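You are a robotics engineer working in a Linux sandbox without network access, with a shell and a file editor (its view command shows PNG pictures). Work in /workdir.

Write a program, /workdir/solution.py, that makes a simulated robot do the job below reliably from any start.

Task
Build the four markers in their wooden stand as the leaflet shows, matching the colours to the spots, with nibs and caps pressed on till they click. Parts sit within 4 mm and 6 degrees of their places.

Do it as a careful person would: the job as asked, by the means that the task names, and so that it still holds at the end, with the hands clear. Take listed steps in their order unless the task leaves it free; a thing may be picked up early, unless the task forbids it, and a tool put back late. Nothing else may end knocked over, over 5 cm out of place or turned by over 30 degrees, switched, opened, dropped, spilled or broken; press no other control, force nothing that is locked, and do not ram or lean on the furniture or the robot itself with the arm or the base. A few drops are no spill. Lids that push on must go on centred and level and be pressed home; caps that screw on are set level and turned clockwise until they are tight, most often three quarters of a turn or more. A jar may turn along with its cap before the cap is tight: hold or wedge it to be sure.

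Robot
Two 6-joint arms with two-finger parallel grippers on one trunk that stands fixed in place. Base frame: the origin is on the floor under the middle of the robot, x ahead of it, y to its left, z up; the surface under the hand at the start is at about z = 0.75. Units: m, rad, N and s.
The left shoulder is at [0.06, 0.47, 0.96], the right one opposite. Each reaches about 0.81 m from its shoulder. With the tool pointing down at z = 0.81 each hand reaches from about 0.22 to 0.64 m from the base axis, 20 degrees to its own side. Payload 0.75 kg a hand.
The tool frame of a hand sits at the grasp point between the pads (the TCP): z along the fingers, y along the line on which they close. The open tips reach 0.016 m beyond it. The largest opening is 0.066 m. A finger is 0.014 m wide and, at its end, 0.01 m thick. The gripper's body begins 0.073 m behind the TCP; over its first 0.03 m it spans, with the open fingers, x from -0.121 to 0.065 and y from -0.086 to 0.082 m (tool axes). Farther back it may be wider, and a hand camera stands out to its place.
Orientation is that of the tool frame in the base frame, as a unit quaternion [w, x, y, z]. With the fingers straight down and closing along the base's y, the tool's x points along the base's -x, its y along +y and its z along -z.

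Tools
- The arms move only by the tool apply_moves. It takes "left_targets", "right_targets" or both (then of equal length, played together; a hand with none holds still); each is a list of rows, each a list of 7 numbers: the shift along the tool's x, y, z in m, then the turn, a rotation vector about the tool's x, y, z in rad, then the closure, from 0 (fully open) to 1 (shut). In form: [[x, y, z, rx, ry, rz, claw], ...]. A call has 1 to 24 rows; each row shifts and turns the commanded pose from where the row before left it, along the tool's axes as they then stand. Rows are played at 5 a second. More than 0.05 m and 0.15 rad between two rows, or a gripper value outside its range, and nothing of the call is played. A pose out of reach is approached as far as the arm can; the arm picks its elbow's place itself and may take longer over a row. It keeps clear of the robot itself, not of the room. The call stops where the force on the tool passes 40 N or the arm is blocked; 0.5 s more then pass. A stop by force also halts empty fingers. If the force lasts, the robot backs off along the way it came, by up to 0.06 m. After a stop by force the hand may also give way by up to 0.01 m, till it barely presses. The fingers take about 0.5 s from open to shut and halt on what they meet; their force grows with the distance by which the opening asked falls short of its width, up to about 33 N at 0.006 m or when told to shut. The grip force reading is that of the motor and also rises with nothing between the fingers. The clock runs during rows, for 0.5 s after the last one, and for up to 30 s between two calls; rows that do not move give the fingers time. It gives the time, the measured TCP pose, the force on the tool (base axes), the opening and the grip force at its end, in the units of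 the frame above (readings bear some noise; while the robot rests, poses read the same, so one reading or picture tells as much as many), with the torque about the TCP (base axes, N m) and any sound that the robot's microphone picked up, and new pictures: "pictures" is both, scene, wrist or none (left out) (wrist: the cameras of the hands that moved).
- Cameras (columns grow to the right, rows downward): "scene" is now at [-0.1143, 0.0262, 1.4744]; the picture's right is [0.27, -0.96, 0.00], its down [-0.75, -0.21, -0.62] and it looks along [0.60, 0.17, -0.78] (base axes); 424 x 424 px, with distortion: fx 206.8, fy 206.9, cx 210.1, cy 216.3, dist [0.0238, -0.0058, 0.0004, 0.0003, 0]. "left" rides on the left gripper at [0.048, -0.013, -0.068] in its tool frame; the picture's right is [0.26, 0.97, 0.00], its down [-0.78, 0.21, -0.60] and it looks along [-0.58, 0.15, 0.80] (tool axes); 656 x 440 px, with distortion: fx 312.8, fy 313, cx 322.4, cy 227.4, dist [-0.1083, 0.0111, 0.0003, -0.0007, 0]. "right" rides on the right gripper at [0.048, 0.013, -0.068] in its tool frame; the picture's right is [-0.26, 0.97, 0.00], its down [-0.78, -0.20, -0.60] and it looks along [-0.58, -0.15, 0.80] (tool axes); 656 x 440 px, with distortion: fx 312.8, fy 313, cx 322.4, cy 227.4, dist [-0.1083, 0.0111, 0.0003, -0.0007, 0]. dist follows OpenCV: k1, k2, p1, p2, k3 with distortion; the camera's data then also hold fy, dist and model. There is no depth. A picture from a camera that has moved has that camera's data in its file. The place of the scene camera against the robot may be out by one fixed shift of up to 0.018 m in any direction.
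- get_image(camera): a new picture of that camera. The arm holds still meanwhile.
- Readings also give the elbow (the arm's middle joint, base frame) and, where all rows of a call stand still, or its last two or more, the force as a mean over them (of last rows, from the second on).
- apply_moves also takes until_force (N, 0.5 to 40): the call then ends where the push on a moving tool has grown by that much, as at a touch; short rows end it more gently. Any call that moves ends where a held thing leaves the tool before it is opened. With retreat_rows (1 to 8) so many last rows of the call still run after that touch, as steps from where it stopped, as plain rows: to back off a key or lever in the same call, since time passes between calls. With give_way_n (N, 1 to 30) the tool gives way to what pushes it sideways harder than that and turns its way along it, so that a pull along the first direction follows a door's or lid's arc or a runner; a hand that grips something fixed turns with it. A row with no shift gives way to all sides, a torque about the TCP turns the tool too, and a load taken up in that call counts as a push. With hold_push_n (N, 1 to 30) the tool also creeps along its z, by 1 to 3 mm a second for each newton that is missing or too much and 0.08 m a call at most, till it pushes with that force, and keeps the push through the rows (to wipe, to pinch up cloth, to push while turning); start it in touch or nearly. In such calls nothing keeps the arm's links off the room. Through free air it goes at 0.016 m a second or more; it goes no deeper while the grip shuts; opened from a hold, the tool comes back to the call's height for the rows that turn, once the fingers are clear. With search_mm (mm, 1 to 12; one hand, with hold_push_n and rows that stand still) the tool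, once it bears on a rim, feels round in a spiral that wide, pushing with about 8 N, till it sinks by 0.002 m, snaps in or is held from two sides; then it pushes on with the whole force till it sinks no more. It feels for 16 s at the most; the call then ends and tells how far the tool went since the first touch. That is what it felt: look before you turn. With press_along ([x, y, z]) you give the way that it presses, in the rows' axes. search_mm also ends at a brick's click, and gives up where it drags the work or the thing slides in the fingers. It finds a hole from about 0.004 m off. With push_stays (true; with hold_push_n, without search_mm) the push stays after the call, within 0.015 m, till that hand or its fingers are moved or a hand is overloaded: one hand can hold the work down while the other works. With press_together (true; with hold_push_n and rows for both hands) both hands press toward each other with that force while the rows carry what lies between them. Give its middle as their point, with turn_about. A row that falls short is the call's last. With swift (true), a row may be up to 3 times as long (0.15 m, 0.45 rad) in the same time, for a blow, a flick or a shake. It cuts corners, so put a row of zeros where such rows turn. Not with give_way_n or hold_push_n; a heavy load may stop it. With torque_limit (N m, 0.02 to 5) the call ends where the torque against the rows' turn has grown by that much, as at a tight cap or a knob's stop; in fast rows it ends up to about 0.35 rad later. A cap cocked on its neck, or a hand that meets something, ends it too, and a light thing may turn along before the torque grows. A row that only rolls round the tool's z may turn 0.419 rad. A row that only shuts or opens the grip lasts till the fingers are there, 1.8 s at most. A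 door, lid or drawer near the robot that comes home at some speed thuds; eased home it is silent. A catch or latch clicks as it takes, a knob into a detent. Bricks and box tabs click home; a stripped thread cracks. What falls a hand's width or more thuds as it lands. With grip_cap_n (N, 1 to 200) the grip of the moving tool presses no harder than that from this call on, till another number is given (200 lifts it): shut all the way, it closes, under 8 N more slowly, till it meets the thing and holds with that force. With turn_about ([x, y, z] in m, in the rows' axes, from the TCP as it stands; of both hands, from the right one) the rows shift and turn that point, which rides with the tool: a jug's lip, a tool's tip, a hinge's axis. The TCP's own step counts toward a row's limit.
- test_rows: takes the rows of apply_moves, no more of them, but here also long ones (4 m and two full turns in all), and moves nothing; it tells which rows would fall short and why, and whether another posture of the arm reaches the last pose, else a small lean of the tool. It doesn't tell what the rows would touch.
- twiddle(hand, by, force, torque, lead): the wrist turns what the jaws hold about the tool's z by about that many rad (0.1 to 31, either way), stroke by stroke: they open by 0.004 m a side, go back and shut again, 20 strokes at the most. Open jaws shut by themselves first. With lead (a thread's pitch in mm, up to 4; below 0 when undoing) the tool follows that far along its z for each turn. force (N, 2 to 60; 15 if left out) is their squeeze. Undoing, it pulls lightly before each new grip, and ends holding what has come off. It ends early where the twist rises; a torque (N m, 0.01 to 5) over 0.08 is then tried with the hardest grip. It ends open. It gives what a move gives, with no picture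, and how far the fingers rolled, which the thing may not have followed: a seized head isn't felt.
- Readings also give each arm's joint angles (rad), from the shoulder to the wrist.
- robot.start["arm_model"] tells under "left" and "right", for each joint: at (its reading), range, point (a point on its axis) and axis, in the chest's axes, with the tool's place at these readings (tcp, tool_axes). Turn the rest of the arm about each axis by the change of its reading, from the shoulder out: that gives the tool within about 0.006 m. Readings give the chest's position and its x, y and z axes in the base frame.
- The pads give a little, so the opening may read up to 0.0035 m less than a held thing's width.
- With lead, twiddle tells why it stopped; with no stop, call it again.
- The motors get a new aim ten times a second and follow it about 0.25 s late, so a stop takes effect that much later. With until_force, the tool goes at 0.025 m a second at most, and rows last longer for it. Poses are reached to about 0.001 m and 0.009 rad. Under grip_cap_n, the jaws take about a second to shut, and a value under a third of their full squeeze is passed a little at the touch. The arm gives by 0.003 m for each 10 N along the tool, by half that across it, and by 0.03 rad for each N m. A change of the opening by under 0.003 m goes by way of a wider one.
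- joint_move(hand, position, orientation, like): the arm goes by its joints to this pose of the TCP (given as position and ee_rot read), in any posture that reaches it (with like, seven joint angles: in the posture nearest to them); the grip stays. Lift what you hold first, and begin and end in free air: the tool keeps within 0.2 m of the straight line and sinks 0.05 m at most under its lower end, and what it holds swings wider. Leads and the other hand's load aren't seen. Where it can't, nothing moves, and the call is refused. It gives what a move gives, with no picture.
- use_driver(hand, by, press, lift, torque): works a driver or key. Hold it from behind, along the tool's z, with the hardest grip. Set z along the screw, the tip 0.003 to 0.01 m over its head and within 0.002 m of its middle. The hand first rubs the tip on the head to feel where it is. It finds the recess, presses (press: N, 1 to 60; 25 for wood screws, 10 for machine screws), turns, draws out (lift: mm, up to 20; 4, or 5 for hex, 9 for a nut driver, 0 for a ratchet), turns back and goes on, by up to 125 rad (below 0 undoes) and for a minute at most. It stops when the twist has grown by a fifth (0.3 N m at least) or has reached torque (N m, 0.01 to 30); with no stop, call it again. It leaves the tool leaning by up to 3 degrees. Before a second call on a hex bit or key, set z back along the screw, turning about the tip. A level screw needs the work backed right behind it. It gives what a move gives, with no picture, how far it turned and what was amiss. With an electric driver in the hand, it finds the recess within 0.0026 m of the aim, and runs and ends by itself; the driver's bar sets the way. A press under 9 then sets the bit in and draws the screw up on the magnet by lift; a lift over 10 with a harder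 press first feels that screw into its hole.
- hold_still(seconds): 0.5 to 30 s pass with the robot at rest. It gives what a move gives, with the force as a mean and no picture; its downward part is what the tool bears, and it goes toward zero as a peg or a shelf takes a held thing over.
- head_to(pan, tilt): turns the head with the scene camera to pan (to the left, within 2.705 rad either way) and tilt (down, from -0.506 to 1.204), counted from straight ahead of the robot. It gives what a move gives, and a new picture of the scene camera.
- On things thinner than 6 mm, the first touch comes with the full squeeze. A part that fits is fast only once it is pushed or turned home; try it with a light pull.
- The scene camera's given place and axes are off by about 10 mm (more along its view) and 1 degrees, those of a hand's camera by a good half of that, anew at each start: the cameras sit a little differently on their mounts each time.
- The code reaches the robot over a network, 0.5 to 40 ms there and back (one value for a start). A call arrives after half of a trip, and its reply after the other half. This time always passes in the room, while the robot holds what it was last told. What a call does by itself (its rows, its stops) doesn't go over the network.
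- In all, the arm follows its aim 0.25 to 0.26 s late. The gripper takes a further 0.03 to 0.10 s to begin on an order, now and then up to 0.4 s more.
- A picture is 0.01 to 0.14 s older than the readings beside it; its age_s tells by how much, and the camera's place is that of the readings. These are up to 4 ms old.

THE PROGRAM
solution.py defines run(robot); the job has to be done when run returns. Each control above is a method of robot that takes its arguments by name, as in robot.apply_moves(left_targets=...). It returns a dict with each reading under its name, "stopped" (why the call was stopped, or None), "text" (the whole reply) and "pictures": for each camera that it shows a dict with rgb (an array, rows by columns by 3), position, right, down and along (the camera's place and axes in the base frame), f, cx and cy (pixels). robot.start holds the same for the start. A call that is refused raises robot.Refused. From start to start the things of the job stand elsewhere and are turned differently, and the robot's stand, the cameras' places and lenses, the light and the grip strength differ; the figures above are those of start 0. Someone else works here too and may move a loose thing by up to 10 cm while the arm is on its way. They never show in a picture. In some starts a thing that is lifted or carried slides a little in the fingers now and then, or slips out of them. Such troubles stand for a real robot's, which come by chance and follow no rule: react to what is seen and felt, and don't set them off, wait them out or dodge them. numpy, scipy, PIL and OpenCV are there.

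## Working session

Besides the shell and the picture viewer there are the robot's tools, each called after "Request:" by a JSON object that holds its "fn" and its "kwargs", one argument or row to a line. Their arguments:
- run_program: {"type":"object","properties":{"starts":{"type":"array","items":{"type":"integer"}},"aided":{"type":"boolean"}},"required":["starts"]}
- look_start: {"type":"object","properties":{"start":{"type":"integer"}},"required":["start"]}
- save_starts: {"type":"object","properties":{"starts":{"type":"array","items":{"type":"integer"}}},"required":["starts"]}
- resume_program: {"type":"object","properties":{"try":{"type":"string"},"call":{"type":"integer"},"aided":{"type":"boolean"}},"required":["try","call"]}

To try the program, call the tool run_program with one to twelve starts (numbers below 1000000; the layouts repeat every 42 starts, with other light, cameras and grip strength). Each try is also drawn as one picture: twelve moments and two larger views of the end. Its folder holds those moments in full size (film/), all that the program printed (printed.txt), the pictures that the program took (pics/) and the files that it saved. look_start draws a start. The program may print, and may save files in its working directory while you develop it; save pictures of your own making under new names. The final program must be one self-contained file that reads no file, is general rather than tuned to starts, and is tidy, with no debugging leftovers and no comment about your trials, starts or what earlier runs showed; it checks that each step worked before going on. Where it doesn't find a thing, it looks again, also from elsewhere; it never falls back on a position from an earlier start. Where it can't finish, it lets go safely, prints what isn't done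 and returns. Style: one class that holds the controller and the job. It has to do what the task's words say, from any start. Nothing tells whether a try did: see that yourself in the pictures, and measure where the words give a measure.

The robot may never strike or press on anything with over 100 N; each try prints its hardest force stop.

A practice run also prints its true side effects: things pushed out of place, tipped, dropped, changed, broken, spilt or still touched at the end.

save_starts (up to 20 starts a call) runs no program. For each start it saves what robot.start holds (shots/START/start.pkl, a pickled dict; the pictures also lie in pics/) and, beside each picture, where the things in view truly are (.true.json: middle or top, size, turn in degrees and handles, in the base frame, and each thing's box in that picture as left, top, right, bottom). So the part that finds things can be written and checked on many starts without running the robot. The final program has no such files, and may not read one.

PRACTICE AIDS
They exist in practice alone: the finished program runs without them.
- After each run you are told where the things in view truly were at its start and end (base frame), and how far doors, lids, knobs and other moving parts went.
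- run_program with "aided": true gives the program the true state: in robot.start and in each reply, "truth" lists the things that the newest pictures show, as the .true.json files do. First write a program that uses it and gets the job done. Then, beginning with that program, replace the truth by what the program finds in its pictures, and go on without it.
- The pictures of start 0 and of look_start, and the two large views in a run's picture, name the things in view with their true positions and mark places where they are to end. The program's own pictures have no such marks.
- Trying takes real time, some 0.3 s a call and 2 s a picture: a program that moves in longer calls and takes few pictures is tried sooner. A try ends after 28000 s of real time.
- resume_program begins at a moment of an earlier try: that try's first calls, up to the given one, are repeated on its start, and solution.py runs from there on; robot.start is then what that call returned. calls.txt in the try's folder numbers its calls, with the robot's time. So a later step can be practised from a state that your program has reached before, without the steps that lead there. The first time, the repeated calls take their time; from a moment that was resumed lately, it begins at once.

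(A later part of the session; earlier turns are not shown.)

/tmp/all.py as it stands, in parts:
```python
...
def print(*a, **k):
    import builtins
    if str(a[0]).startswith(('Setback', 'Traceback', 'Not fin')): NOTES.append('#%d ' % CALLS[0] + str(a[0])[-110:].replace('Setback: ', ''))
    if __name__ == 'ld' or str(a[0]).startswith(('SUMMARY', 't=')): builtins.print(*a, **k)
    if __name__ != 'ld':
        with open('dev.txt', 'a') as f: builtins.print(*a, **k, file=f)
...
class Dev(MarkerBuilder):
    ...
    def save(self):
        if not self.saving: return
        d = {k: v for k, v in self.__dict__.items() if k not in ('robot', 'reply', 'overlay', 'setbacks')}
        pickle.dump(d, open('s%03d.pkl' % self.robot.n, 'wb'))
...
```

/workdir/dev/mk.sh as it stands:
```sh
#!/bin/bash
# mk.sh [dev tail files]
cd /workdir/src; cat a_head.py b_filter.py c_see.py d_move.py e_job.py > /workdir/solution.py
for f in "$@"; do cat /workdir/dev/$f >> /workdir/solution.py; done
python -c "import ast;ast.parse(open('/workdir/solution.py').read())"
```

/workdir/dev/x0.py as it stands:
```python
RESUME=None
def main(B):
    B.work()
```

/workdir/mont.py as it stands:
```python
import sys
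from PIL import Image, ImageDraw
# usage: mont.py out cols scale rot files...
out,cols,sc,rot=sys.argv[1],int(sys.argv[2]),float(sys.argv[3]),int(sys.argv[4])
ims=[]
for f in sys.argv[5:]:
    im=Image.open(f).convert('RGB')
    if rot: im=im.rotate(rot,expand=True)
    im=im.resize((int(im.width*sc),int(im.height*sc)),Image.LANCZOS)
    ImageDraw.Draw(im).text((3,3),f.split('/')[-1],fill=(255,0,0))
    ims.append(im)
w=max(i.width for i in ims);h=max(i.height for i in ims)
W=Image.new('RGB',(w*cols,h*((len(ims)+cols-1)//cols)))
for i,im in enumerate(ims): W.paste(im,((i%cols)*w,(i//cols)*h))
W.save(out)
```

Request:
{"fn": "run_program", "kwargs": {
  "starts": [8040,8041,8043,8045,8047,8048,8050,8051,8054,8056,8059,8062]
}}

```text
start 8040: the program ran to its end; ended at 1048 s after 667 calls; force stops 0; side effects: none; picture: runs/062_start8040/film.png
truly, at the start (base frame, m): marker stand middle [0.36, 0.164, 0.768], turned -74.0 degrees; orange marker barrel middle [0.358, 0.374, 0.775], turned -94.0 degrees; orange ink cartridge middle [0.42, -0.055, 0.802], turned -90.0 degrees; purple marker barrel middle [0.362, 0.472, 0.775], turned -99.0 degrees; purple ink cartridge middle [0.42, -0.155, 0.802], turned -90.0 degrees; green marker barrel middle [0.364, 0.324, 0.775], turned -84.0 degrees; green ink cartridge middle [0.42, -0.005, 0.802], turned -90.0 degrees; blue marker barrel middle [0.362, 0.425, 0.775], turned -90.0 degrees; blue ink cartridge middle [0.42, -0.105, 0.802], turned -90.0 degrees; marker nib middle [0.36, -0.005, 0.797], turned -90.0 degrees; orange round cap middle [0.3, -0.155, 0.789], turned -90.0 degrees; marker nib middle [0.36, -0.055, 0.797], turned -90.0 degrees; purple round cap middle [0.3, -0.105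, 0.789], turned -90.0 degrees; marker nib middle [0.36, -0.105, 0.797], turned -90.0 degrees; green round cap middle [0.3, -0.055, 0.789], turned -90.0 degrees; marker nib middle [0.36, -0.155, 0.797], turned -90.0 degrees
truly, at the end (base frame, m): marker stand middle [0.36, 0.164, 0.768], turned -74.0 degrees; orange marker barrel middle [0.344, 0.244, 0.802], turned -164.0 degrees; purple marker barrel middle [0.36, 0.191, 0.802], turned -164.0 degrees; green marker barrel middle [0.375, 0.14, 0.802], turned -164.0 degrees; blue marker barrel middle [0.39, 0.088, 0.802], turned -164.0 degrees; marker nib middle [0.344, 0.244, 0.865], turned 90.0 degrees; orange round cap middle [0.344, 0.244, 0.883], turned 165.0 degrees; purple round cap middle [0.36, 0.191, 0.883], turned 166.0 degrees; marker nib middle [0.36, 0.191, 0.865], turned 155.0 degrees; green round cap middle [0.375, 0.14, 0.883], turned -59.0 degrees; marker nib middle [0.375, 0.14, 0.865], turned 137.0 degrees; blue round cap middle [0.39, 0.088, 0.883], turned -74.0 degrees; crimper frame middle [0.333, -0.535, 0.803], turned -90.0 degrees; wooden pumpkin middle [0.31, 0.63, 0.775], turned -90.0 degrees; plywood ghost middle [0.4, 0.62, 0.788], turned -90.0 degrees; tall tree middle [0.442, 0.616, 0.809], turned -90.0 degrees
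Setback: the hand met something on its way to the nib

start 8041: the program ran to its end; ended at 1029 s after 660 calls; force stops 0; side effects: none; picture: runs/062_start8041/film.png
truly, at the start (base frame, m): marker stand middle [0.351, 0.083, 0.768], turned -168.0 degrees; orange marker barrel middle [0.355, 0.325, 0.775], turned -90.0 degrees; orange ink cartridge middle [0.42, -0.105, 0.802], turned -90.0 degrees; purple marker barrel middle [0.359, 0.434, 0.775], turned -88.0 degrees; purple ink cartridge middle [0.42, -0.205, 0.802], turned -90.0 degrees; green marker barrel middle [0.366, 0.278, 0.775], turned -86.0 degrees; green ink cartridge middle [0.42, -0.055, 0.802], turned -90.0 degrees; blue marker barrel middle [0.361, 0.392, 0.775], turned -88.0 degrees; blue ink cartridge middle [0.42, -0.155, 0.802], turned -90.0 degrees; marker nib middle [0.36, -0.055, 0.797], turned -90.0 degrees; orange round cap middle [0.3, -0.205, 0.789], turned -90.0 degrees; marker nib middle [0.36, -0.105, 0.797], turned -90.0 degrees; purple round cap middle [0.3, -0.155, 0.789], turned -90.0 degrees; marker nib middle [0.36, -0.155, 0.797], turned -90.0 degrees; green round cap middle [0.3, -0.105, 0.789], turned -90.0 degrees; marker nib middle [0.36, -0.205, 0.797], turned -90.0 degrees
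truly, at the end (base frame, m): marker stand middle [0.351, 0.081, 0.768], turned -168.0 degrees; orange marker barrel middle [0.432, 0.091, 0.802], turned -168.0 degrees; purple marker barrel middle [0.379, 0.08, 0.802], turned -168.0 degrees; green marker barrel middle [0.326, 0.068, 0.802], turned -168.0 degrees; blue marker barrel middle [0.274, 0.057, 0.802], turned -168.0 degrees; marker nib middle [0.432, 0.091, 0.865], turned -64.0 degrees; orange round cap middle [0.432, 0.091, 0.883], turned -78.0 degrees; marker nib middle [0.274, 0.057, 0.865], turned -169.0 degrees; purple round cap middle [0.379, 0.08, 0.883], turned 115.0 degrees; marker nib middle [0.326, 0.068, 0.865], turned 177.0 degrees; green round cap middle [0.326, 0.068, 0.883], turned -93.0 degrees; marker nib middle [0.379, 0.08, 0.865], turned 161.0 degrees; blue round cap middle [0.274, 0.057, 0.883], turned -93.0 degrees; wooden pumpkin middle [0.31, 0.58, 0.775], turned -90.0 degrees; plywood bat middle [0.358, 0.572, 0.772], turned -90.0 degrees; plywood ghost middle [0.4, 0.57, 0.788], turned -90.0 degrees

start 8043: the program ran to its end; ended at 1009 s after 655 calls; force stops 0; side effects: none; picture: runs/062_start8043/film.png
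truly, at the start (base frame, m): marker stand middle [0.413, 0.113, 0.768], turned 108.0 degrees; orange marker barrel middle [0.362, 0.325, 0.775], turned -90.0 degrees; orange ink cartridge middle [0.42, -0.105, 0.802], turned -90.0 degrees; purple marker barrel middle [0.359, 0.426, 0.775], turned -87.0 degrees; purple ink cartridge middle [0.42, -0.205, 0.802], turned -90.0 degrees; green marker barrel middle [0.362, 0.275, 0.775], turned -90.0 degrees; green ink cartridge middle [0.42, -0.055, 0.802], turned -90.0 degrees; blue marker barrel middle [0.362, 0.375, 0.775], turned -90.0 degrees; blue ink cartridge middle [0.42, -0.155, 0.802], turned -90.0 degrees; marker nib middle [0.36, -0.055, 0.797], turned -90.0 degrees; orange round cap middle [0.3, -0.205, 0.789], turned -90.0 degrees; marker nib middle [0.36, -0.105, 0.797], turned -90.0 degrees; purple round cap middle [0.3, -0.155, 0.789], turned -90.0 degrees; marker nib middle [0.36, -0.155, 0.797], turned -90.0 degrees; green round cap middle [0.3, -0.105, 0.789], turned -90.0 degrees; marker nib middle [0.36, -0.205, 0.797], turned -90.0 degrees
truly, at the end (base frame, m): marker stand middle [0.412, 0.113, 0.768], turned 108.0 degrees; orange marker barrel middle [0.431, 0.034, 0.802], turned -162.0 degrees; purple marker barrel middle [0.414, 0.085, 0.802], turned -162.0 degrees; green marker barrel middle [0.397, 0.136, 0.802], turned -163.0 degrees; blue marker barrel middle [0.38, 0.187, 0.802], turned -162.0 degrees; marker nib middle [0.414, 0.085, 0.865], turned -73.0 degrees; orange round cap middle [0.431, 0.034, 0.883], turned 48.0 degrees; marker nib middle [0.38, 0.187, 0.865], turned 165.0 degrees; purple round cap middle [0.414, 0.085, 0.883], turned -13.0 degrees; marker nib middle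 [0.397, 0.136, 0.865], turned 151.0 degrees; green round cap middle [0.397, 0.136, 0.883], turned -104.0 degrees; marker nib middle [0.431, 0.034, 0.865], turned 137.0 degrees; blue round cap middle [0.38, 0.187, 0.883], turned 167.0 degrees; wooden pumpkin middle [0.31, 0.58, 0.775], turned -90.0 degrees; plywood bat middle [0.358, 0.572, 0.772], turned -90.0 degrees; plywood ghost middle [0.4, 0.57, 0.788], turned -90.0 degrees

start 8045: the program ran to its end; ended at 1009 s after 667 calls; force stops 0; side effects: none; picture: runs/062_start8045/film.png
truly, at the start (base frame, m): marker stand middle [0.47, 0.004, 0.768], turned 55.0 degrees; orange marker barrel middle [0.414, 0.213, 0.775], turned -86.0 degrees; orange ink cartridge middle [0.47, -0.205, 0.802], turned -90.0 degrees; purple marker barrel middle [0.407, 0.315, 0.775], turned -96.0 degrees; purple ink cartridge middle [0.47, -0.305, 0.802], turned -90.0 degrees; green marker barrel middle [0.412, 0.175, 0.775], turned -90.0 degrees; green ink cartridge middle [0.47, -0.155, 0.802], turned -90.0 degrees; blue marker barrel middle [0.412, 0.275, 0.775], turned -90.0 degrees; blue ink cartridge middle [0.47, -0.255, 0.802], turned -90.0 degrees; marker nib middle [0.41, -0.155, 0.797], turned -90.0 degrees; orange round cap middle [0.35, -0.305, 0.789], turned -90.0 degrees; marker nib middle [0.41, -0.205, 0.797], turned -90.0 degrees; purple round cap middle [0.35, -0.255, 0.789], turned -90.0 degrees; marker nib middle [0.41, -0.255, 0.797], turned -90.0 degrees; green round cap middle [0.35, -0.205, 0.789], turned -90.0 degrees; marker nib middle [0.41, -0.305, 0.797], turned -90.0 degrees
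truly, at the end (base frame, m): marker stand middle [0.47, 0.005, 0.768], turned 55.0 degrees; orange marker barrel middle [0.418, -0.057, 0.802], turned -125.0 degrees; purple marker barrel middle [0.449, -0.013, 0.802], turned -125.0 degrees; green marker barrel middle [0.48, 0.032, 0.802], turned -125.0 degrees; blue marker barrel middle [0.511, 0.075, 0.802], turned -125.0 degrees; marker nib middle [0.418, -0.057, 0.865], turned 160.0 degrees; orange round cap middle [0.418, -0.057, 0.883], turned 70.0 degrees; marker nib middle [0.449, -0.013, 0.865], turned 145.0 degrees; purple round cap middle [0.449, -0.013, 0.883], turned 40.0 degrees; marker nib middle [0.48, 0.032, 0.865], turned 130.0 degrees; green round cap middle [0.48, 0.032, 0.883], turned 71.0 degrees; marker nib middle [0.511, 0.075, 0.865], turned 145.0 degrees; blue round cap middle [0.511, 0.075, 0.883], turned 10.0 degrees; wooden pumpkin middle [0.36, 0.54, 0.775], turned -90.0 degrees; bearing cap middle [0.355, -0.55, 0.759], turned -90.0 degrees; plywood gravestone middle [0.408, 0.552, 0.779], turned -90.0 degrees

start 8047: the program ran to its end; ended at 1017 s after 660 calls; force stops 0; side effects: none; picture: runs/062_start8047/film.png
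truly, at the start (base frame, m): marker stand middle [0.348, 0.123, 0.768], turned 4.0 degrees; orange marker barrel middle [0.314, 0.318, 0.775], turned -90.0 degrees; orange ink cartridge middle [0.37, -0.105, 0.802], turned -90.0 degrees; purple marker barrel middle [0.314, 0.429, 0.775], turned -86.0 degrees; purple ink cartridge middle [0.37, -0.205, 0.802], turned -90.0 degrees; green marker barrel middle [0.309, 0.27, 0.775], turned -85.0 degrees; green ink cartridge middle [0.37, -0.055, 0.802], turned -90.0 degrees; blue marker barrel middle [0.311, 0.383, 0.775], turned -92.0 degrees; blue ink cartridge middle [0.37, -0.155, 0.802], turned -90.0 degrees; marker nib middle [0.31, -0.055, 0.797], turned -90.0 degrees; orange round cap middle [0.25, -0.205, 0.789], turned -90.0 degrees; marker nib middle [0.31, -0.105, 0.797], turned -90.0 degrees; purple round cap middle [0.25, -0.155, 0.789], turned -90.0 degrees; marker nib middle [0.31, -0.155, 0.797], turned -90.0 degrees; green round cap middle [0.25, -0.105, 0.789], turned -90.0 degrees; marker nib middle [0.31, -0.205, 0.797], turned -90.0 degrees
truly, at the end (base frame, m): marker stand middle [0.348, 0.124, 0.768], turned 4.0 degrees; orange marker barrel middle [0.267, 0.126, 0.802], turned -176.0 degrees; purple marker barrel middle [0.321, 0.129, 0.802], turned -176.0 degrees; green marker barrel middle [0.375, 0.133, 0.802], turned -176.0 degrees; blue marker barrel middle [0.429, 0.137, 0.802], turned -175.0 degrees; marker nib middle [0.429, 0.137, 0.865], turned -57.0 degrees; orange round cap middle [0.267, 0.126, 0.883], turned 65.0 degrees; marker nib middle [0.267, 0.126, 0.865], turned 139.0 degrees; purple round cap middle [0.321, 0.129, 0.883], turned -56.0 degrees; marker nib middle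 [0.375, 0.133, 0.865], turned 137.0 degrees; green round cap middle [0.375, 0.133, 0.883], turned -41.0 degrees; marker nib middle [0.321, 0.129, 0.865], turned 154.0 degrees; blue round cap middle [0.429, 0.137, 0.883], turned -41.0 degrees; plywood moon middle [0.434, 0.61, 0.815], turned -90.0 degrees; tall tree middle [0.392, 0.566, 0.809], turned -90.0 degrees; plywood ghost middle [0.35, 0.57, 0.788], turned -90.0 degrees

start 8048: the program ran to its end; ended at 1027 s after 686 calls; force stops 0; side effects: none; picture: runs/062_start8048/film.png
truly, at the start (base frame, m): marker stand middle [0.535, 0.052, 0.768], turned 156.0 degrees; orange marker barrel middle [0.512, 0.275, 0.775], turned -90.0 degrees; orange ink cartridge middle [0.57, -0.155, 0.802], turned -90.0 degrees; purple marker barrel middle [0.512, 0.375, 0.775], turned -90.0 degrees; purple ink cartridge middle [0.57, -0.255, 0.802], turned -90.0 degrees; green marker barrel middle [0.513, 0.221, 0.775], turned -94.0 degrees; green ink cartridge middle [0.57, -0.105, 0.802], turned -90.0 degrees; blue marker barrel middle [0.514, 0.332, 0.775], turned -87.0 degrees; blue ink cartridge middle [0.57, -0.205, 0.802], turned -90.0 degrees; marker nib middle [0.51, -0.105, 0.797], turned -90.0 degrees; orange round cap middle [0.45, -0.255, 0.789], turned -90.0 degrees; marker nib middle [0.51, -0.155, 0.797], turned -90.0 degrees; purple round cap middle [0.45, -0.205, 0.789], turned -90.0 degrees; marker nib middle [0.51, -0.205, 0.797], turned -90.0 degrees; green round cap middle [0.45, -0.155, 0.789], turned -90.0 degrees; marker nib middle [0.51, -0.255, 0.797], turned -90.0 degrees
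truly, at the end (base frame, m): marker stand middle [0.534, 0.052, 0.768], turned 156.0 degrees; orange marker barrel middle [0.605, 0.012, 0.802], turned -114.0 degrees; purple marker barrel middle [0.555, 0.034, 0.802], turned -114.0 degrees; green marker barrel middle [0.506, 0.057, 0.802], turned -114.0 degrees; blue marker barrel middle [0.457, 0.079, 0.802], turned -114.0 degrees; marker nib middle [0.555, 0.034, 0.865], turned -145.0 degrees; orange round cap middle [0.605, 0.012, 0.883], turned -55.0 degrees; marker nib middle [0.605, 0.012, 0.865], turned -161.0 degrees; purple round cap middle [0.555, 0.034, 0.883], turned 36.0 degrees; green round cap middle [0.506, 0.057, 0.883], turned 19.0 degrees; blue round cap middle [0.457, 0.079, 0.883], turned -9.0 degrees; wooden pumpkin middle [0.46, 0.53, 0.775], turned -90.0 degrees; wooden pumpkin middle [0.46, 0.59, 0.775], turned -90.0 degrees; bearing cap middle [0.455, -0.5, 0.759], turned -90.0 degrees; crimper frame middle [0.483, -0.635, 0.803], turned -90.0 degrees; bearing cap middle [0.455, -0.445, 0.759], turned -90.0 degrees
Setback: the green cap did not click

start 8050: the program ran to its end; ended at 1006 s after 658 calls; force stops 0; side effects: none; picture: runs/062_start8050/film.png
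truly, at the start (base frame, m): marker stand middle [0.432, 0.058, 0.768], turned 20.0 degrees; orange marker barrel middle [0.414, 0.286, 0.775], turned -89.0 degrees; orange ink cartridge middle [0.47, -0.155, 0.802], turned -90.0 degrees; purple marker barrel middle [0.412, 0.375, 0.775], turned -90.0 degrees; purple ink cartridge middle [0.47, -0.255, 0.802], turned -90.0 degrees; green marker barrel middle [0.413, 0.22, 0.775], turned -94.0 degrees; green ink cartridge middle [0.47, -0.105, 0.802], turned -90.0 degrees; blue marker barrel middle [0.414, 0.334, 0.775], turned -91.0 degrees; blue ink cartridge middle [0.47, -0.205, 0.802], turned -90.0 degrees; marker nib middle [0.41, -0.105, 0.797], turned -90.0 degrees; orange round cap middle [0.35, -0.255, 0.789], turned -90.0 degrees; marker nib middle [0.41, -0.155, 0.797], turned -90.0 degrees; purple round cap middle [0.35, -0.205, 0.789], turned -90.0 degrees; marker nib middle [0.41, -0.205, 0.797], turned -90.0 degrees; green round cap middle [0.35, -0.155, 0.789], turned -90.0 degrees; marker nib middle [0.41, -0.255, 0.797], turned -90.0 degrees
truly, at the end (base frame, m): marker stand middle [0.433, 0.057, 0.768], turned 20.0 degrees; orange marker barrel middle [0.354, 0.037, 0.802], turned -160.0 degrees; purple marker barrel middle [0.405, 0.055, 0.802], turned -160.0 degrees; green marker barrel middle [0.456, 0.074, 0.802], turned -160.0 degrees; blue marker barrel middle [0.506, 0.092, 0.802], turned -160.0 degrees; marker nib middle [0.354, 0.037, 0.865], turned -70.0 degrees; orange round cap middle [0.354, 0.037, 0.883], turned 82.0 degrees; marker nib middle [0.405, 0.055, 0.865], turned 170.0 degrees; purple round cap middle [0.405, 0.055, 0.883], turned 51.0 degrees; marker nib middle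 [0.456, 0.074, 0.865], turned 157.0 degrees; green round cap middle [0.456, 0.074, 0.883], turned 54.0 degrees; marker nib middle [0.506, 0.092, 0.865], turned 171.0 degrees; blue round cap middle [0.506, 0.092, 0.883], turned -49.0 degrees; wooden pumpkin middle [0.36, 0.59, 0.775], turned -90.0 degrees; wooden pumpkin middle [0.36, 0.53, 0.775], turned -90.0 degrees; plywood gravestone middle [0.408, 0.602, 0.779], turned -90.0 degrees

start 8051: the program ran to its end; ended at 1035 s after 678 calls; force stops 0; side effects: none; picture: runs/062_start8051/film.png
truly, at the start (base frame, m): marker stand middle [0.356, 0.036, 0.768], turned 23.0 degrees; orange marker barrel middle [0.356, 0.226, 0.775], turned -83.0 degrees; orange ink cartridge middle [0.42, -0.205, 0.802], turned -90.0 degrees; purple marker barrel middle [0.359, 0.313, 0.775], turned -87.0 degrees; purple ink cartridge middle [0.42, -0.305, 0.802], turned -90.0 degrees; green marker barrel middle [0.362, 0.175, 0.775], turned -90.0 degrees; green ink cartridge middle [0.42, -0.155, 0.802], turned -90.0 degrees; blue marker barrel middle [0.364, 0.272, 0.775], turned -86.0 degrees; blue ink cartridge middle [0.42, -0.255, 0.802], turned -90.0 degrees; marker nib middle [0.36, -0.155, 0.797], turned -90.0 degrees; orange round cap middle [0.3, -0.305, 0.789], turned -90.0 degrees; marker nib middle [0.36, -0.205, 0.797], turned -90.0 degrees; purple round cap middle [0.3, -0.255, 0.789], turned -90.0 degrees; marker nib middle [0.36, -0.255, 0.797], turned -90.0 degrees; green round cap middle [0.3, -0.205, 0.789], turned -90.0 degrees; marker nib middle [0.36, -0.305, 0.797], turned -90.0 degrees
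truly, at the end (base frame, m): marker stand middle [0.356, 0.036, 0.768], turned 24.0 degrees; orange marker barrel middle [0.279, 0.011, 0.802], turned -157.0 degrees; purple marker barrel middle [0.328, 0.032, 0.802], turned -157.0 degrees; green marker barrel middle [0.378, 0.054, 0.802], turned -156.0 degrees; blue marker barrel middle [0.427, 0.075, 0.802], turned -156.0 degrees; marker nib middle [0.279, 0.011, 0.865], turned 143.0 degrees; orange round cap middle [0.279, 0.011, 0.883], turned 84.0 degrees; marker nib middle [0.378, 0.054, 0.865], turned 143.0 degrees; purple round cap middle [0.328, 0.032, 0.883], turned 69.0 degrees; marker nib middle [0.427, 0.075, 0.865], turned 143.0 degrees; green round cap middle [0.378, 0.054, 0.883], turned 69.0 degrees; marker nib middle [0.328, 0.032, 0.865], turned 157.0 degrees; blue round cap middle [0.427, 0.075, 0.883], turned -68.0 degrees; wooden pumpkin middle [0.31, 0.54, 0.775], turned -90.0 degrees; plywood gravestone middle [0.358, 0.552, 0.779], turned -90.0 degrees; forked tree middle [0.442, 0.552, 0.809], turned -90.0 degrees

start 8054: the program ran to its end; ended at 990 s after 675 calls; force stops 0; side effects: none; picture: runs/062_start8054/film.png
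truly, at the start (base frame, m): marker stand middle [0.48, 0.182, 0.768], turned 47.0 degrees; orange marker barrel middle [0.457, 0.38, 0.775], turned -94.0 degrees; orange ink cartridge middle [0.52, -0.055, 0.802], turned -90.0 degrees; purple marker barrel middle [0.454, 0.475, 0.775], turned -89.0 degrees; purple ink cartridge middle [0.52, -0.155, 0.802], turned -90.0 degrees; green marker barrel middle [0.458, 0.325, 0.775], turned -98.0 degrees; green ink cartridge middle [0.52, -0.005, 0.802], turned -90.0 degrees; blue marker barrel middle [0.463, 0.432, 0.775], turned -96.0 degrees; blue ink cartridge middle [0.52, -0.105, 0.802], turned -90.0 degrees; marker nib middle [0.46, -0.005, 0.797], turned -90.0 degrees; orange round cap middle [0.4, -0.155, 0.789], turned -90.0 degrees; marker nib middle [0.46, -0.055, 0.797], turned -90.0 degrees; purple round cap middle [0.4, -0.105, 0.789], turned -90.0 degrees; marker nib middle [0.46, -0.105, 0.797], turned -90.0 degrees; green round cap middle [0.4, -0.055, 0.789], turned -90.0 degrees; marker nib middle [0.46, -0.155, 0.797], turned -90.0 degrees
truly, at the end (base frame, m): marker stand middle [0.481, 0.182, 0.768], turned 48.0 degrees; orange marker barrel middle [0.421, 0.127, 0.802], turned -133.0 degrees; purple marker barrel middle [0.457, 0.167, 0.802], turned -132.0 degrees; green marker barrel middle [0.493, 0.207, 0.802], turned -132.0 degrees; blue marker barrel middle [0.53, 0.247, 0.802], turned -133.0 degrees; marker nib middle [0.421, 0.127, 0.865], turned -87.0 degrees; orange round cap middle [0.421, 0.127, 0.883], turned 32.0 degrees; marker nib middle [0.53, 0.247, 0.865], turned -28.0 degrees; purple round cap middle [0.457, 0.168, 0.883], turned -57.0 degrees; marker nib middle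 [0.493, 0.207, 0.865], turned -42.0 degrees; green round cap middle [0.493, 0.207, 0.883], turned -58.0 degrees; marker nib middle [0.457, 0.168, 0.865], turned -87.0 degrees; blue round cap middle [0.53, 0.247, 0.883], turned -28.0 degrees; wooden pumpkin middle [0.41, 0.63, 0.775], turned -90.0 degrees; crimper frame middle [0.433, -0.535, 0.803], turned -90.0 degrees; plywood bat middle [0.458, 0.622, 0.772], turned -90.0 degrees

start 8056: the program ran to its end; ended at 1083 s after 696 calls; force stops 0; side effects: none; picture: runs/062_start8056/film.png
truly, at the start (base frame, m): marker stand middle [0.342, 0.13, 0.768], turned 164.0 degrees; orange marker barrel middle [0.365, 0.282, 0.775], turned -93.0 degrees; orange ink cartridge middle [0.42, -0.155, 0.802], turned -90.0 degrees; purple marker barrel middle [0.362, 0.375, 0.775], turned -90.0 degrees; purple ink cartridge middle [0.42, -0.255, 0.802], turned -90.0 degrees; green marker barrel middle [0.362, 0.225, 0.775], turned -90.0 degrees; green ink cartridge middle [0.42, -0.105, 0.802], turned -90.0 degrees; blue marker barrel middle [0.362, 0.325, 0.775], turned -90.0 degrees; blue ink cartridge middle [0.42, -0.205, 0.802], turned -90.0 degrees; marker nib middle [0.36, -0.105, 0.797], turned -90.0 degrees; orange round cap middle [0.3, -0.255, 0.789], turned -90.0 degrees; marker nib middle [0.36, -0.155, 0.797], turned -90.0 degrees; purple round cap middle [0.3, -0.205, 0.789], turned -90.0 degrees; marker nib middle [0.36, -0.205, 0.797], turned -90.0 degrees; green round cap middle [0.3, -0.155, 0.789], turned -90.0 degrees; marker nib middle [0.36, -0.255, 0.797], turned -90.0 degrees
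truly, at the end (base frame, m): marker stand middle [0.342, 0.13, 0.768], turned 162.0 degrees; orange marker barrel middle [0.418, 0.098, 0.802], turned -108.0 degrees; purple marker barrel middle [0.366, 0.115, 0.802], turned -107.0 degrees; green marker barrel middle [0.314, 0.131, 0.802], turned 163.0 degrees; blue marker barrel middle [0.263, 0.146, 0.802], turned 162.0 degrees; marker nib middle [0.263, 0.146, 0.865], turned 132.0 degrees; orange round cap middle [0.418, 0.098, 0.883], turned 147.0 degrees; marker nib middle [0.418, 0.098, 0.865], turned 147.0 degrees; purple round cap middle [0.366, 0.115, 0.883], turned 132.0 degrees; green round cap middle [0.314, 0.131, 0.883], turned 58.0 degrees; marker nib middle [0.366, 0.115, 0.865], turned 72.0 degrees; blue round cap middle [0.263, 0.146, 0.883], turned -92.0 degrees; wooden pumpkin middle [0.31, 0.53, 0.775], turned -90.0 degrees; wooden pumpkin middle [0.31, 0.59, 0.775], turned -90.0 degrees; plywood gravestone middle [0.358, 0.602, 0.779], turned -90.0 degrees; plywood bat middle [0.358, 0.522, 0.772], turned -90.0 degrees

start 8059: the program ran to its end; ended at 977 s after 650 calls; force stops 0; side effects: none; picture: runs/062_start8059/film.png
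truly, at the start (base frame, m): marker stand middle [0.467, 0.074, 0.768], turned -12.0 degrees; orange marker barrel middle [0.465, 0.287, 0.775], turned -93.0 degrees; orange ink cartridge middle [0.52, -0.155, 0.802], turned -90.0 degrees; purple marker barrel middle [0.457, 0.365, 0.775], turned -92.0 degrees; purple ink cartridge middle [0.52, -0.255, 0.802], turned -90.0 degrees; green marker barrel middle [0.462, 0.227, 0.775], turned -83.0 degrees; green ink cartridge middle [0.52, -0.105, 0.802], turned -90.0 degrees; blue marker barrel middle [0.462, 0.325, 0.775], turned -90.0 degrees; blue ink cartridge middle [0.52, -0.205, 0.802], turned -90.0 degrees; marker nib middle [0.46, -0.105, 0.797], turned -90.0 degrees; orange round cap middle [0.4, -0.255, 0.789], turned -90.0 degrees; marker nib middle [0.46, -0.155, 0.797], turned -90.0 degrees; purple round cap middle [0.4, -0.205, 0.789], turned -90.0 degrees; marker nib middle [0.46, -0.205, 0.797], turned -90.0 degrees; green round cap middle [0.4, -0.155, 0.789], turned -90.0 degrees; marker nib middle [0.46, -0.255, 0.797], turned -90.0 degrees
truly, at the end (base frame, m): marker stand middle [0.47, 0.072, 0.768], turned -12.0 degrees; orange marker barrel middle [0.392, 0.096, 0.802], turned -101.0 degrees; purple marker barrel middle [0.445, 0.085, 0.802], turned -102.0 degrees; green marker barrel middle [0.498, 0.074, 0.802], turned -102.0 degrees; blue marker barrel middle [0.551, 0.063, 0.802], turned -102.0 degrees; marker nib middle [0.551, 0.063, 0.865], turned -147.0 degrees; orange round cap middle [0.392, 0.096, 0.883], turned 169.0 degrees; marker nib middle [0.392, 0.096, 0.865], turned -146.0 degrees; purple round cap middle [0.445, 0.085, 0.883], turned 63.0 degrees; marker nib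 middle [0.445, 0.085, 0.865], turned -177.0 degrees; green round cap middle [0.498, 0.074, 0.883], turned 19.0 degrees; marker nib middle [0.498, 0.074, 0.865], turned -176.0 degrees; blue round cap middle [0.551, 0.063, 0.883], turned -72.0 degrees; wooden pumpkin middle [0.41, 0.53, 0.775], turned -90.0 degrees; wooden pumpkin middle [0.41, 0.59, 0.775], turned -90.0 degrees; bearing cap middle [0.405, -0.5, 0.759], turned -90.0 degrees

start 8062: the program ran to its end; ended at 1062 s after 691 calls; force stops 0; side effects: none; picture: runs/062_start8062/film.png
truly, at the start (base frame, m): marker stand middle [0.346, 0.046, 0.768], turned 147.0 degrees; orange marker barrel middle [0.365, 0.272, 0.775], turned -92.0 degrees; orange ink cartridge middle [0.42, -0.155, 0.802], turned -90.0 degrees; purple marker barrel middle [0.36, 0.379, 0.775], turned -94.0 degrees; purple ink cartridge middle [0.42, -0.255, 0.802], turned -90.0 degrees; green marker barrel middle [0.359, 0.22, 0.775], turned -85.0 degrees; green ink cartridge middle [0.42, -0.105, 0.802], turned -90.0 degrees; blue marker barrel middle [0.362, 0.325, 0.775], turned -90.0 degrees; blue ink cartridge middle [0.42, -0.205, 0.802], turned -90.0 degrees; marker nib middle [0.36, -0.105, 0.797], turned -90.0 degrees; orange round cap middle [0.3, -0.255, 0.789], turned -90.0 degrees; marker nib middle [0.36, -0.155, 0.797], turned -90.0 degrees; purple round cap middle [0.3, -0.205, 0.789], turned -90.0 degrees; marker nib middle [0.36, -0.205, 0.797], turned -90.0 degrees; green round cap middle [0.3, -0.155, 0.789], turned -90.0 degrees; marker nib middle [0.36, -0.255, 0.797], turned -90.0 degrees
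truly, at the end (base frame, m): marker stand middle [0.349, 0.038, 0.768], turned 147.0 degrees; orange marker barrel middle [0.413, -0.013, 0.802], turned -123.0 degrees; purple marker barrel middle [0.368, 0.017, 0.802], turned -123.0 degrees; green marker barrel middle [0.323, 0.046, 0.802], turned -123.0 degrees; blue marker barrel middle [0.277, 0.076, 0.802], turned 147.0 degrees; orange round cap middle [0.413, -0.012, 0.883], turned 72.0 degrees; purple round cap middle [0.368, 0.017, 0.883], turned 58.0 degrees; green round cap middle [0.323, 0.046, 0.883], turned 57.0 degrees; marker nib middle [0.277, 0.076, 0.865], turned 162.0 degrees; blue round cap middle [0.277, 0.076, 0.883], turned 145.0 degrees; wooden pumpkin middle [0.31, 0.53, 0.775], turned -90.0 degrees; wooden pumpkin middle [0.31, 0.59, 0.775], turned -90.0 degrees; plywood gravestone middle [0.358, 0.602, 0.779], turned -90.0 degrees; plywood moon middle [0.484, 0.56, 0.815], turned -90.0 degrees; forked tree middle [0.442, 0.602, 0.809], turned -90.0 degrees; plywood bat middle [0.358, 0.522, 0.772], turned -90.0 degrees
```

```bash
cd /workdir; head -3 runs/062_start8040/calls.txt | cut -c1-250; grep -ciE "snap|click" runs/062_*/calls.txt | tr '\n' ' '; cat > /tmp/m1.py <<'E'
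import glob,os,sys,json,numpy as np
from PIL import Image, ImageDraw
runs=sorted(glob.glob('/workdir/runs/%s_start*'%sys.argv[1]))[int(sys.argv[2]):int(sys.argv[3])]
W=Image.new('RGB',(4*394,264*((len(runs)+3)//4)))
for i,r in enumerate(runs):
    P=sorted(glob.glob(r+'/pics/*.png'),key=lambda f:int(os.path.basename(f).split('_')[0]))
    im=Image.open(P[-1]).convert('RGB').rotate(180).resize((394,264),Image.LANCZOS)
    ImageDraw.Draw(im).text((3,3),r[-4:]+' '+os.path.basename(P[-1]),fill=(255,0,0)); W.paste(im,((i%4)*394,(i//4)*264))
W.save('/tmp/m1.png')
E
python /tmp/m1.py 062 0 12
```

```text
1 1.1 s joint_move
2 2.1 s joint_move
3 3.9 s joint_move
runs/062_start8040/calls.txt:0 runs/062_start8041/calls.txt:0 runs/062_start8043/calls.txt:0 runs/062_start8045/calls.txt:0 runs/062_start8047/calls.txt:0 runs/062_start8048/calls.txt:0 runs/062_start8050/calls.txt:0 runs/062_start8051/calls.txt:0 runs/062_start8054/calls.txt:0 runs/062_start8056/calls.txt:0 runs/062_start8059/calls.txt:0 runs/062_start8062/calls.txt:0 
```

View /tmp/m1.png

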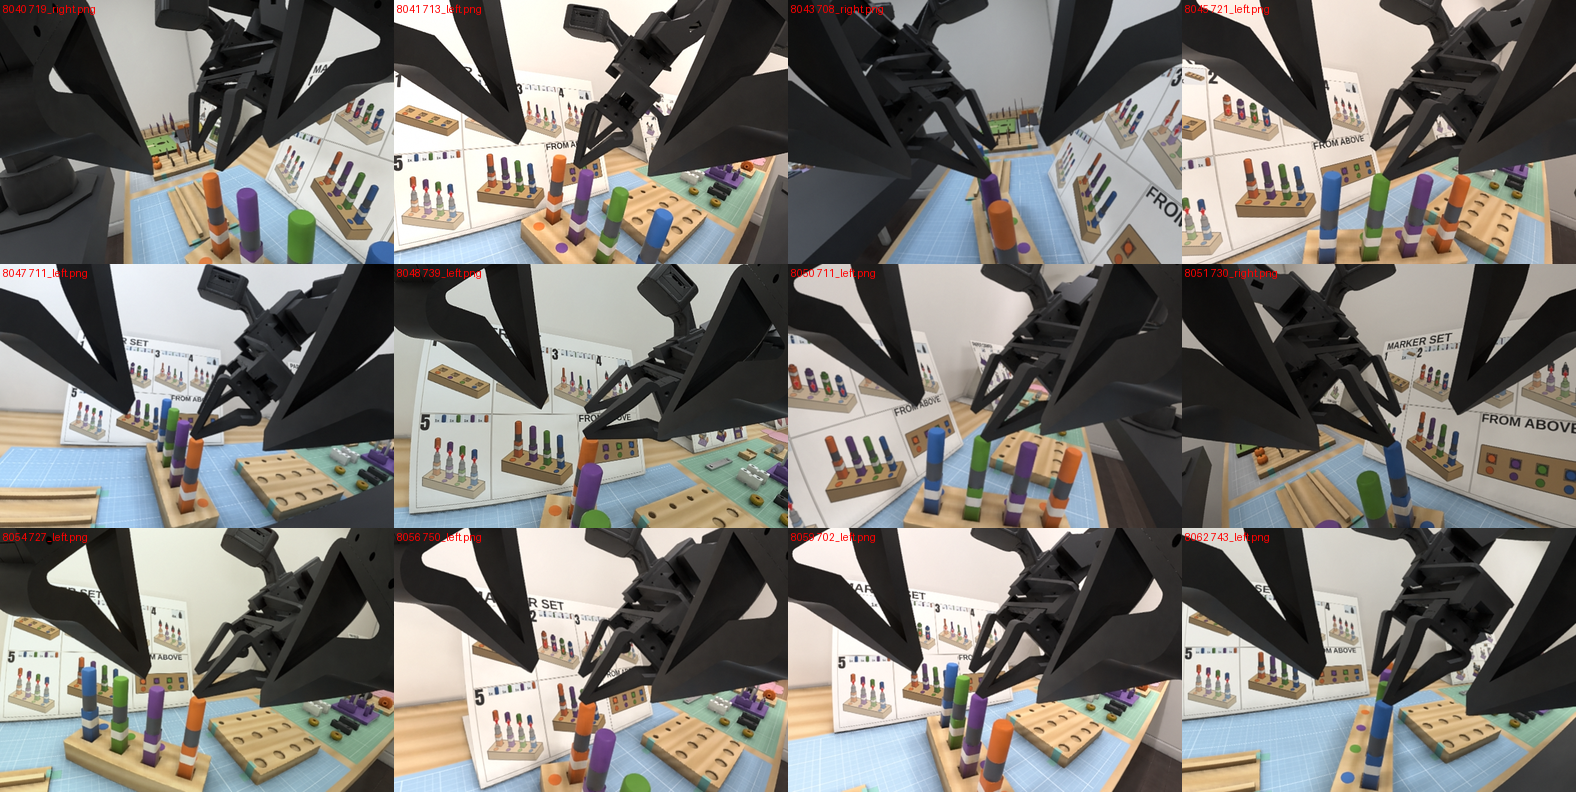

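```bash
cd /workdir; cat > /tmp/m2.py <<'E'
import glob,os,sys,json,numpy as np
from PIL import Image, ImageDraw
runs=sorted(glob.glob('/workdir/runs/%s_start*'%sys.argv[1]))[int(sys.argv[2]):int(sys.argv[3])]
W=Image.new('RGB',(4*394,264*((len(runs)+3)//4)))
for i,r in enumerate(runs):
    P=sorted(glob.glob(r+'/pics/*.png'),key=lambda f:int(os.path.basename(f).split('_')[0]))[3:]
    N=[int(os.path.basename(f).split('_')[0]) for f in P]
    pairs=[k+1 for k in range(len(P)-1) if N[k+1]-N[k]==1]
    f=P[pairs[-16 if len(pairs)<33 else -16-(len(pairs)-32)//2*2*('8048' in r)]]
    im=Image.open(f).convert('RGB').rotate(180).resize((394,264),Image.LANCZOS)
    ImageDraw.Draw(im).text((3,3),r[-4:]+' '+os.path.basename(f)+' %d'%len(pairs),fill=(255,0,0)); W.paste(im,((i%4)*394,(i//4)*264))
W.save('/tmp/m2.png')
E
python /tmp/m2.py 062 0 12; awk '{printf "%s%s", ($4=="get_image"? "["$1"]" : $4=="joint_move"?"j":"a"), ""}' runs/062_start8040/calls.txt | cut -c600-1000; ls runs/062_start8040/pics/*.png | xargs -n1 basename | sed -n '70,112p' | tr '\n' ' '
```

```text
23]aaaa[328]ajjjjja[336][337]a[339][340]a[342]aa[345]aa[348]aaaaaaaaaa[359]jjjjaa[366]a[368]aaaa[373]ajjjajja[382][383]a[385][386]a[388]aaaaaa[395]jjjjjaa[403]a[405]aaaa[410]ajjja[416][417]a[419][420]a[422]aaaaaaa[430]jjjjaa[437]aaaajaa[445]a[447]aaaa[452]ajjajja[460][461]a[463][464]a[466]aaaaa[472]jjjjjaa[480]a[482]aaaa[487]ajjjajja[496][497]a[499][500]a[502]aaaaaa[509]ajjjaa[516]a[518]aaaa[523]aj
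326_right.png 331_right.png 338_right.png 339_left.png 342_right.png 343_left.png 345_left.png 356_left.png 364_right.png 366_right.png 371_right.png 380_right.png 381_left.png 383_right.png 384_left.png 386_left.png 389_left.png 392_left.png 404_left.png 412_left.png 414_left.png 419_left.png 428_left.png 429_right.png 432_left.png 433_right.png 435_right.png 442_right.png 451_left.png 453_left.png 458_left.png 464_left.png 465_right.png 467_left.png 468_right.png 470_right.png 479_right.png 486_left.png 495_left.png 497_left.png 502_left.png 510_left.png 511_right.png 
```

View /tmp/m2.png

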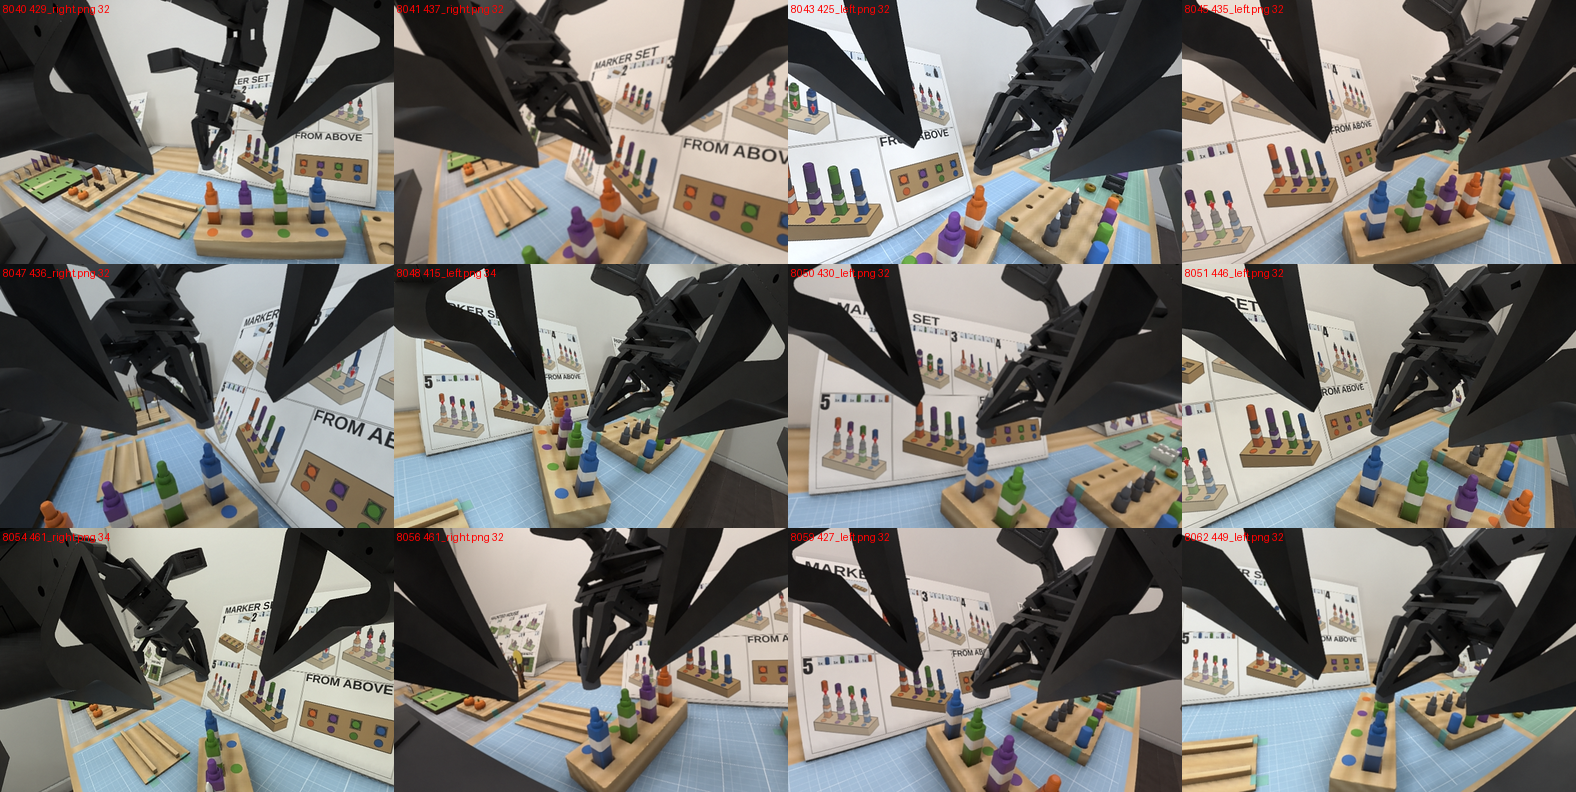

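```bash
cd /workdir/dev; ./mk.sh tail.py x0.py; cd ../runs/062_start8040/pics; python /workdir/mont.py /tmp/m3.png 3 0.8 0 486_left.png 495_left.png 497_left.png
```

```text
(no output)
```

View /tmp/m3.png

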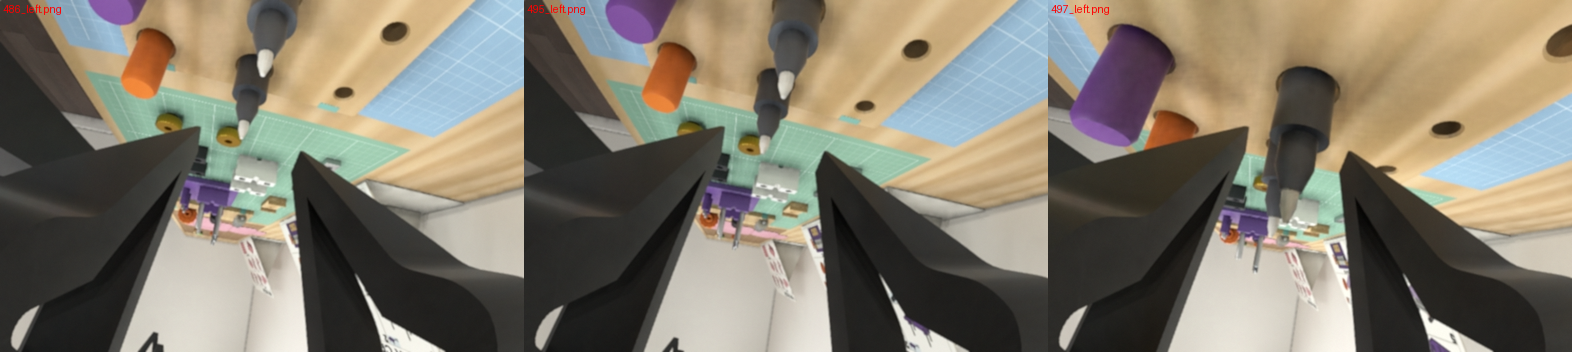

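Request:
{"fn": "run_program", "kwargs": {
  "starts": [8040,8048],
  "aided": true
}}

```text
start 8040: the program ran to its end; ended at 1010 s after 663 calls; force stops 0; side effects: none; picture: runs/063_start8040/film.png
truly, at the start (base frame, m): marker stand middle [0.36, 0.164, 0.768], turned -74.0 degrees; orange marker barrel middle [0.358, 0.374, 0.775], turned -94.0 degrees; orange ink cartridge middle [0.42, -0.055, 0.802], turned -90.0 degrees; purple marker barrel middle [0.362, 0.472, 0.775], turned -99.0 degrees; purple ink cartridge middle [0.42, -0.155, 0.802], turned -90.0 degrees; green marker barrel middle [0.364, 0.324, 0.775], turned -84.0 degrees; green ink cartridge middle [0.42, -0.005, 0.802], turned -90.0 degrees; blue marker barrel middle [0.362, 0.425, 0.775], turned -90.0 degrees; blue ink cartridge middle [0.42, -0.105, 0.802], turned -90.0 degrees; marker nib middle [0.36, -0.005, 0.797], turned -90.0 degrees; orange round cap middle [0.3, -0.155, 0.789], turned -90.0 degrees; marker nib middle [0.36, -0.055, 0.797], turned -90.0 degrees; purple round cap middle [0.3, -0.105, 0.789], turned -90.0 degrees; marker nib middle [0.36, -0.105, 0.797], turned -90.0 degrees; green round cap middle [0.3, -0.055, 0.789], turned -90.0 degrees; marker nib middle [0.36, -0.155, 0.797], turned -90.0 degrees
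truly, at the end (base frame, m): marker stand middle [0.36, 0.164, 0.768], turned -74.0 degrees; orange marker barrel middle [0.344, 0.244, 0.802], turned -164.0 degrees; purple marker barrel middle [0.36, 0.192, 0.802], turned -164.0 degrees; green marker barrel middle [0.375, 0.14, 0.802], turned -164.0 degrees; blue marker barrel middle [0.39, 0.088, 0.802], turned -164.0 degrees; marker nib middle [0.344, 0.244, 0.865], turned 89.0 degrees; orange round cap middle [0.344, 0.244, 0.883], turned 164.0 degrees; purple round cap middle [0.36, 0.192, 0.883], turned 61.0 degrees; marker nib middle [0.36, 0.192, 0.865], turned -178.0 degrees; green round cap middle [0.375, 0.14, 0.883], turned -61.0 degrees; marker nib middle [0.375, 0.14, 0.865], turned 137.0 degrees; blue round cap middle [0.39, 0.088, 0.883], turned -74.0 degrees; crimper frame middle [0.333, -0.535, 0.803], turned -90.0 degrees; wooden pumpkin middle [0.31, 0.63, 0.775], turned -90.0 degrees; plywood ghost middle [0.4, 0.62, 0.788], turned -90.0 degrees; tall tree middle [0.442, 0.616, 0.809], turned -90.0 degrees
SUMMARY []
t=1010 calls=663 cpu=203

start 8048: the program ran to its end; ended at 995 s after 667 calls; force stops 0; side effects: none; picture: runs/063_start8048/film.png
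truly, at the start (base frame, m): marker stand middle [0.535, 0.052, 0.768], turned 156.0 degrees; orange marker barrel middle [0.512, 0.275, 0.775], turned -90.0 degrees; orange ink cartridge middle [0.57, -0.155, 0.802], turned -90.0 degrees; purple marker barrel middle [0.512, 0.375, 0.775], turned -90.0 degrees; purple ink cartridge middle [0.57, -0.255, 0.802], turned -90.0 degrees; green marker barrel middle [0.513, 0.221, 0.775], turned -94.0 degrees; green ink cartridge middle [0.57, -0.105, 0.802], turned -90.0 degrees; blue marker barrel middle [0.514, 0.332, 0.775], turned -87.0 degrees; blue ink cartridge middle [0.57, -0.205, 0.802], turned -90.0 degrees; marker nib middle [0.51, -0.105, 0.797], turned -90.0 degrees; orange round cap middle [0.45, -0.255, 0.789], turned -90.0 degrees; marker nib middle [0.51, -0.155, 0.797], turned -90.0 degrees; purple round cap middle [0.45, -0.205, 0.789], turned -90.0 degrees; marker nib middle [0.51, -0.205, 0.797], turned -90.0 degrees; green round cap middle [0.45, -0.155, 0.789], turned -90.0 degrees; marker nib middle [0.51, -0.255, 0.797], turned -90.0 degrees
truly, at the end (base frame, m): marker stand middle [0.533, 0.052, 0.768], turned 155.0 degrees; orange marker barrel middle [0.604, 0.012, 0.802], turned -115.0 degrees; purple marker barrel middle [0.555, 0.034, 0.802], turned -115.0 degrees; green marker barrel middle [0.506, 0.057, 0.802], turned -114.0 degrees; blue marker barrel middle [0.457, 0.079, 0.802], turned -115.0 degrees; marker nib middle [0.555, 0.034, 0.865], turned -147.0 degrees; orange round cap middle [0.604, 0.012, 0.883], turned -55.0 degrees; marker nib middle [0.604, 0.012, 0.865], turned -161.0 degrees; purple round cap middle [0.555, 0.034, 0.883], turned 35.0 degrees; green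 round cap middle [0.506, 0.057, 0.883], turned 20.0 degrees; blue round cap middle [0.457, 0.079, 0.883], turned -10.0 degrees; wooden pumpkin middle [0.46, 0.53, 0.775], turned -90.0 degrees; wooden pumpkin middle [0.46, 0.59, 0.775], turned -90.0 degrees; bearing cap middle [0.455, -0.5, 0.759], turned -90.0 degrees; crimper frame middle [0.483, -0.635, 0.803], turned -90.0 degrees; bearing cap middle [0.455, -0.445, 0.759], turned -90.0 degrees
SUMMARY ['#382 the nib did not go in']
t=995 calls=667 cpu=191
```

```bash
cd /workdir/dev; ./mk.sh; cmp ../solution.py solution_062.py && echo same; python -c "
print([42*(2200+37*i)+l for i,l in enumerate([2,6,10,13,16,17,20,22,24,27,30,31,33,35,36,38,39,41,9,0,15,14,1,4])])"
```

```text
same
[92402, 93960, 95518, 97075, 98632, 100187, 101744, 103300, 104856, 106413, 107970, 109525, 111081, 112637, 114192, 115748, 117303, 118859, 120381, 121926, 123495, 125048, 126589, 128146]
```

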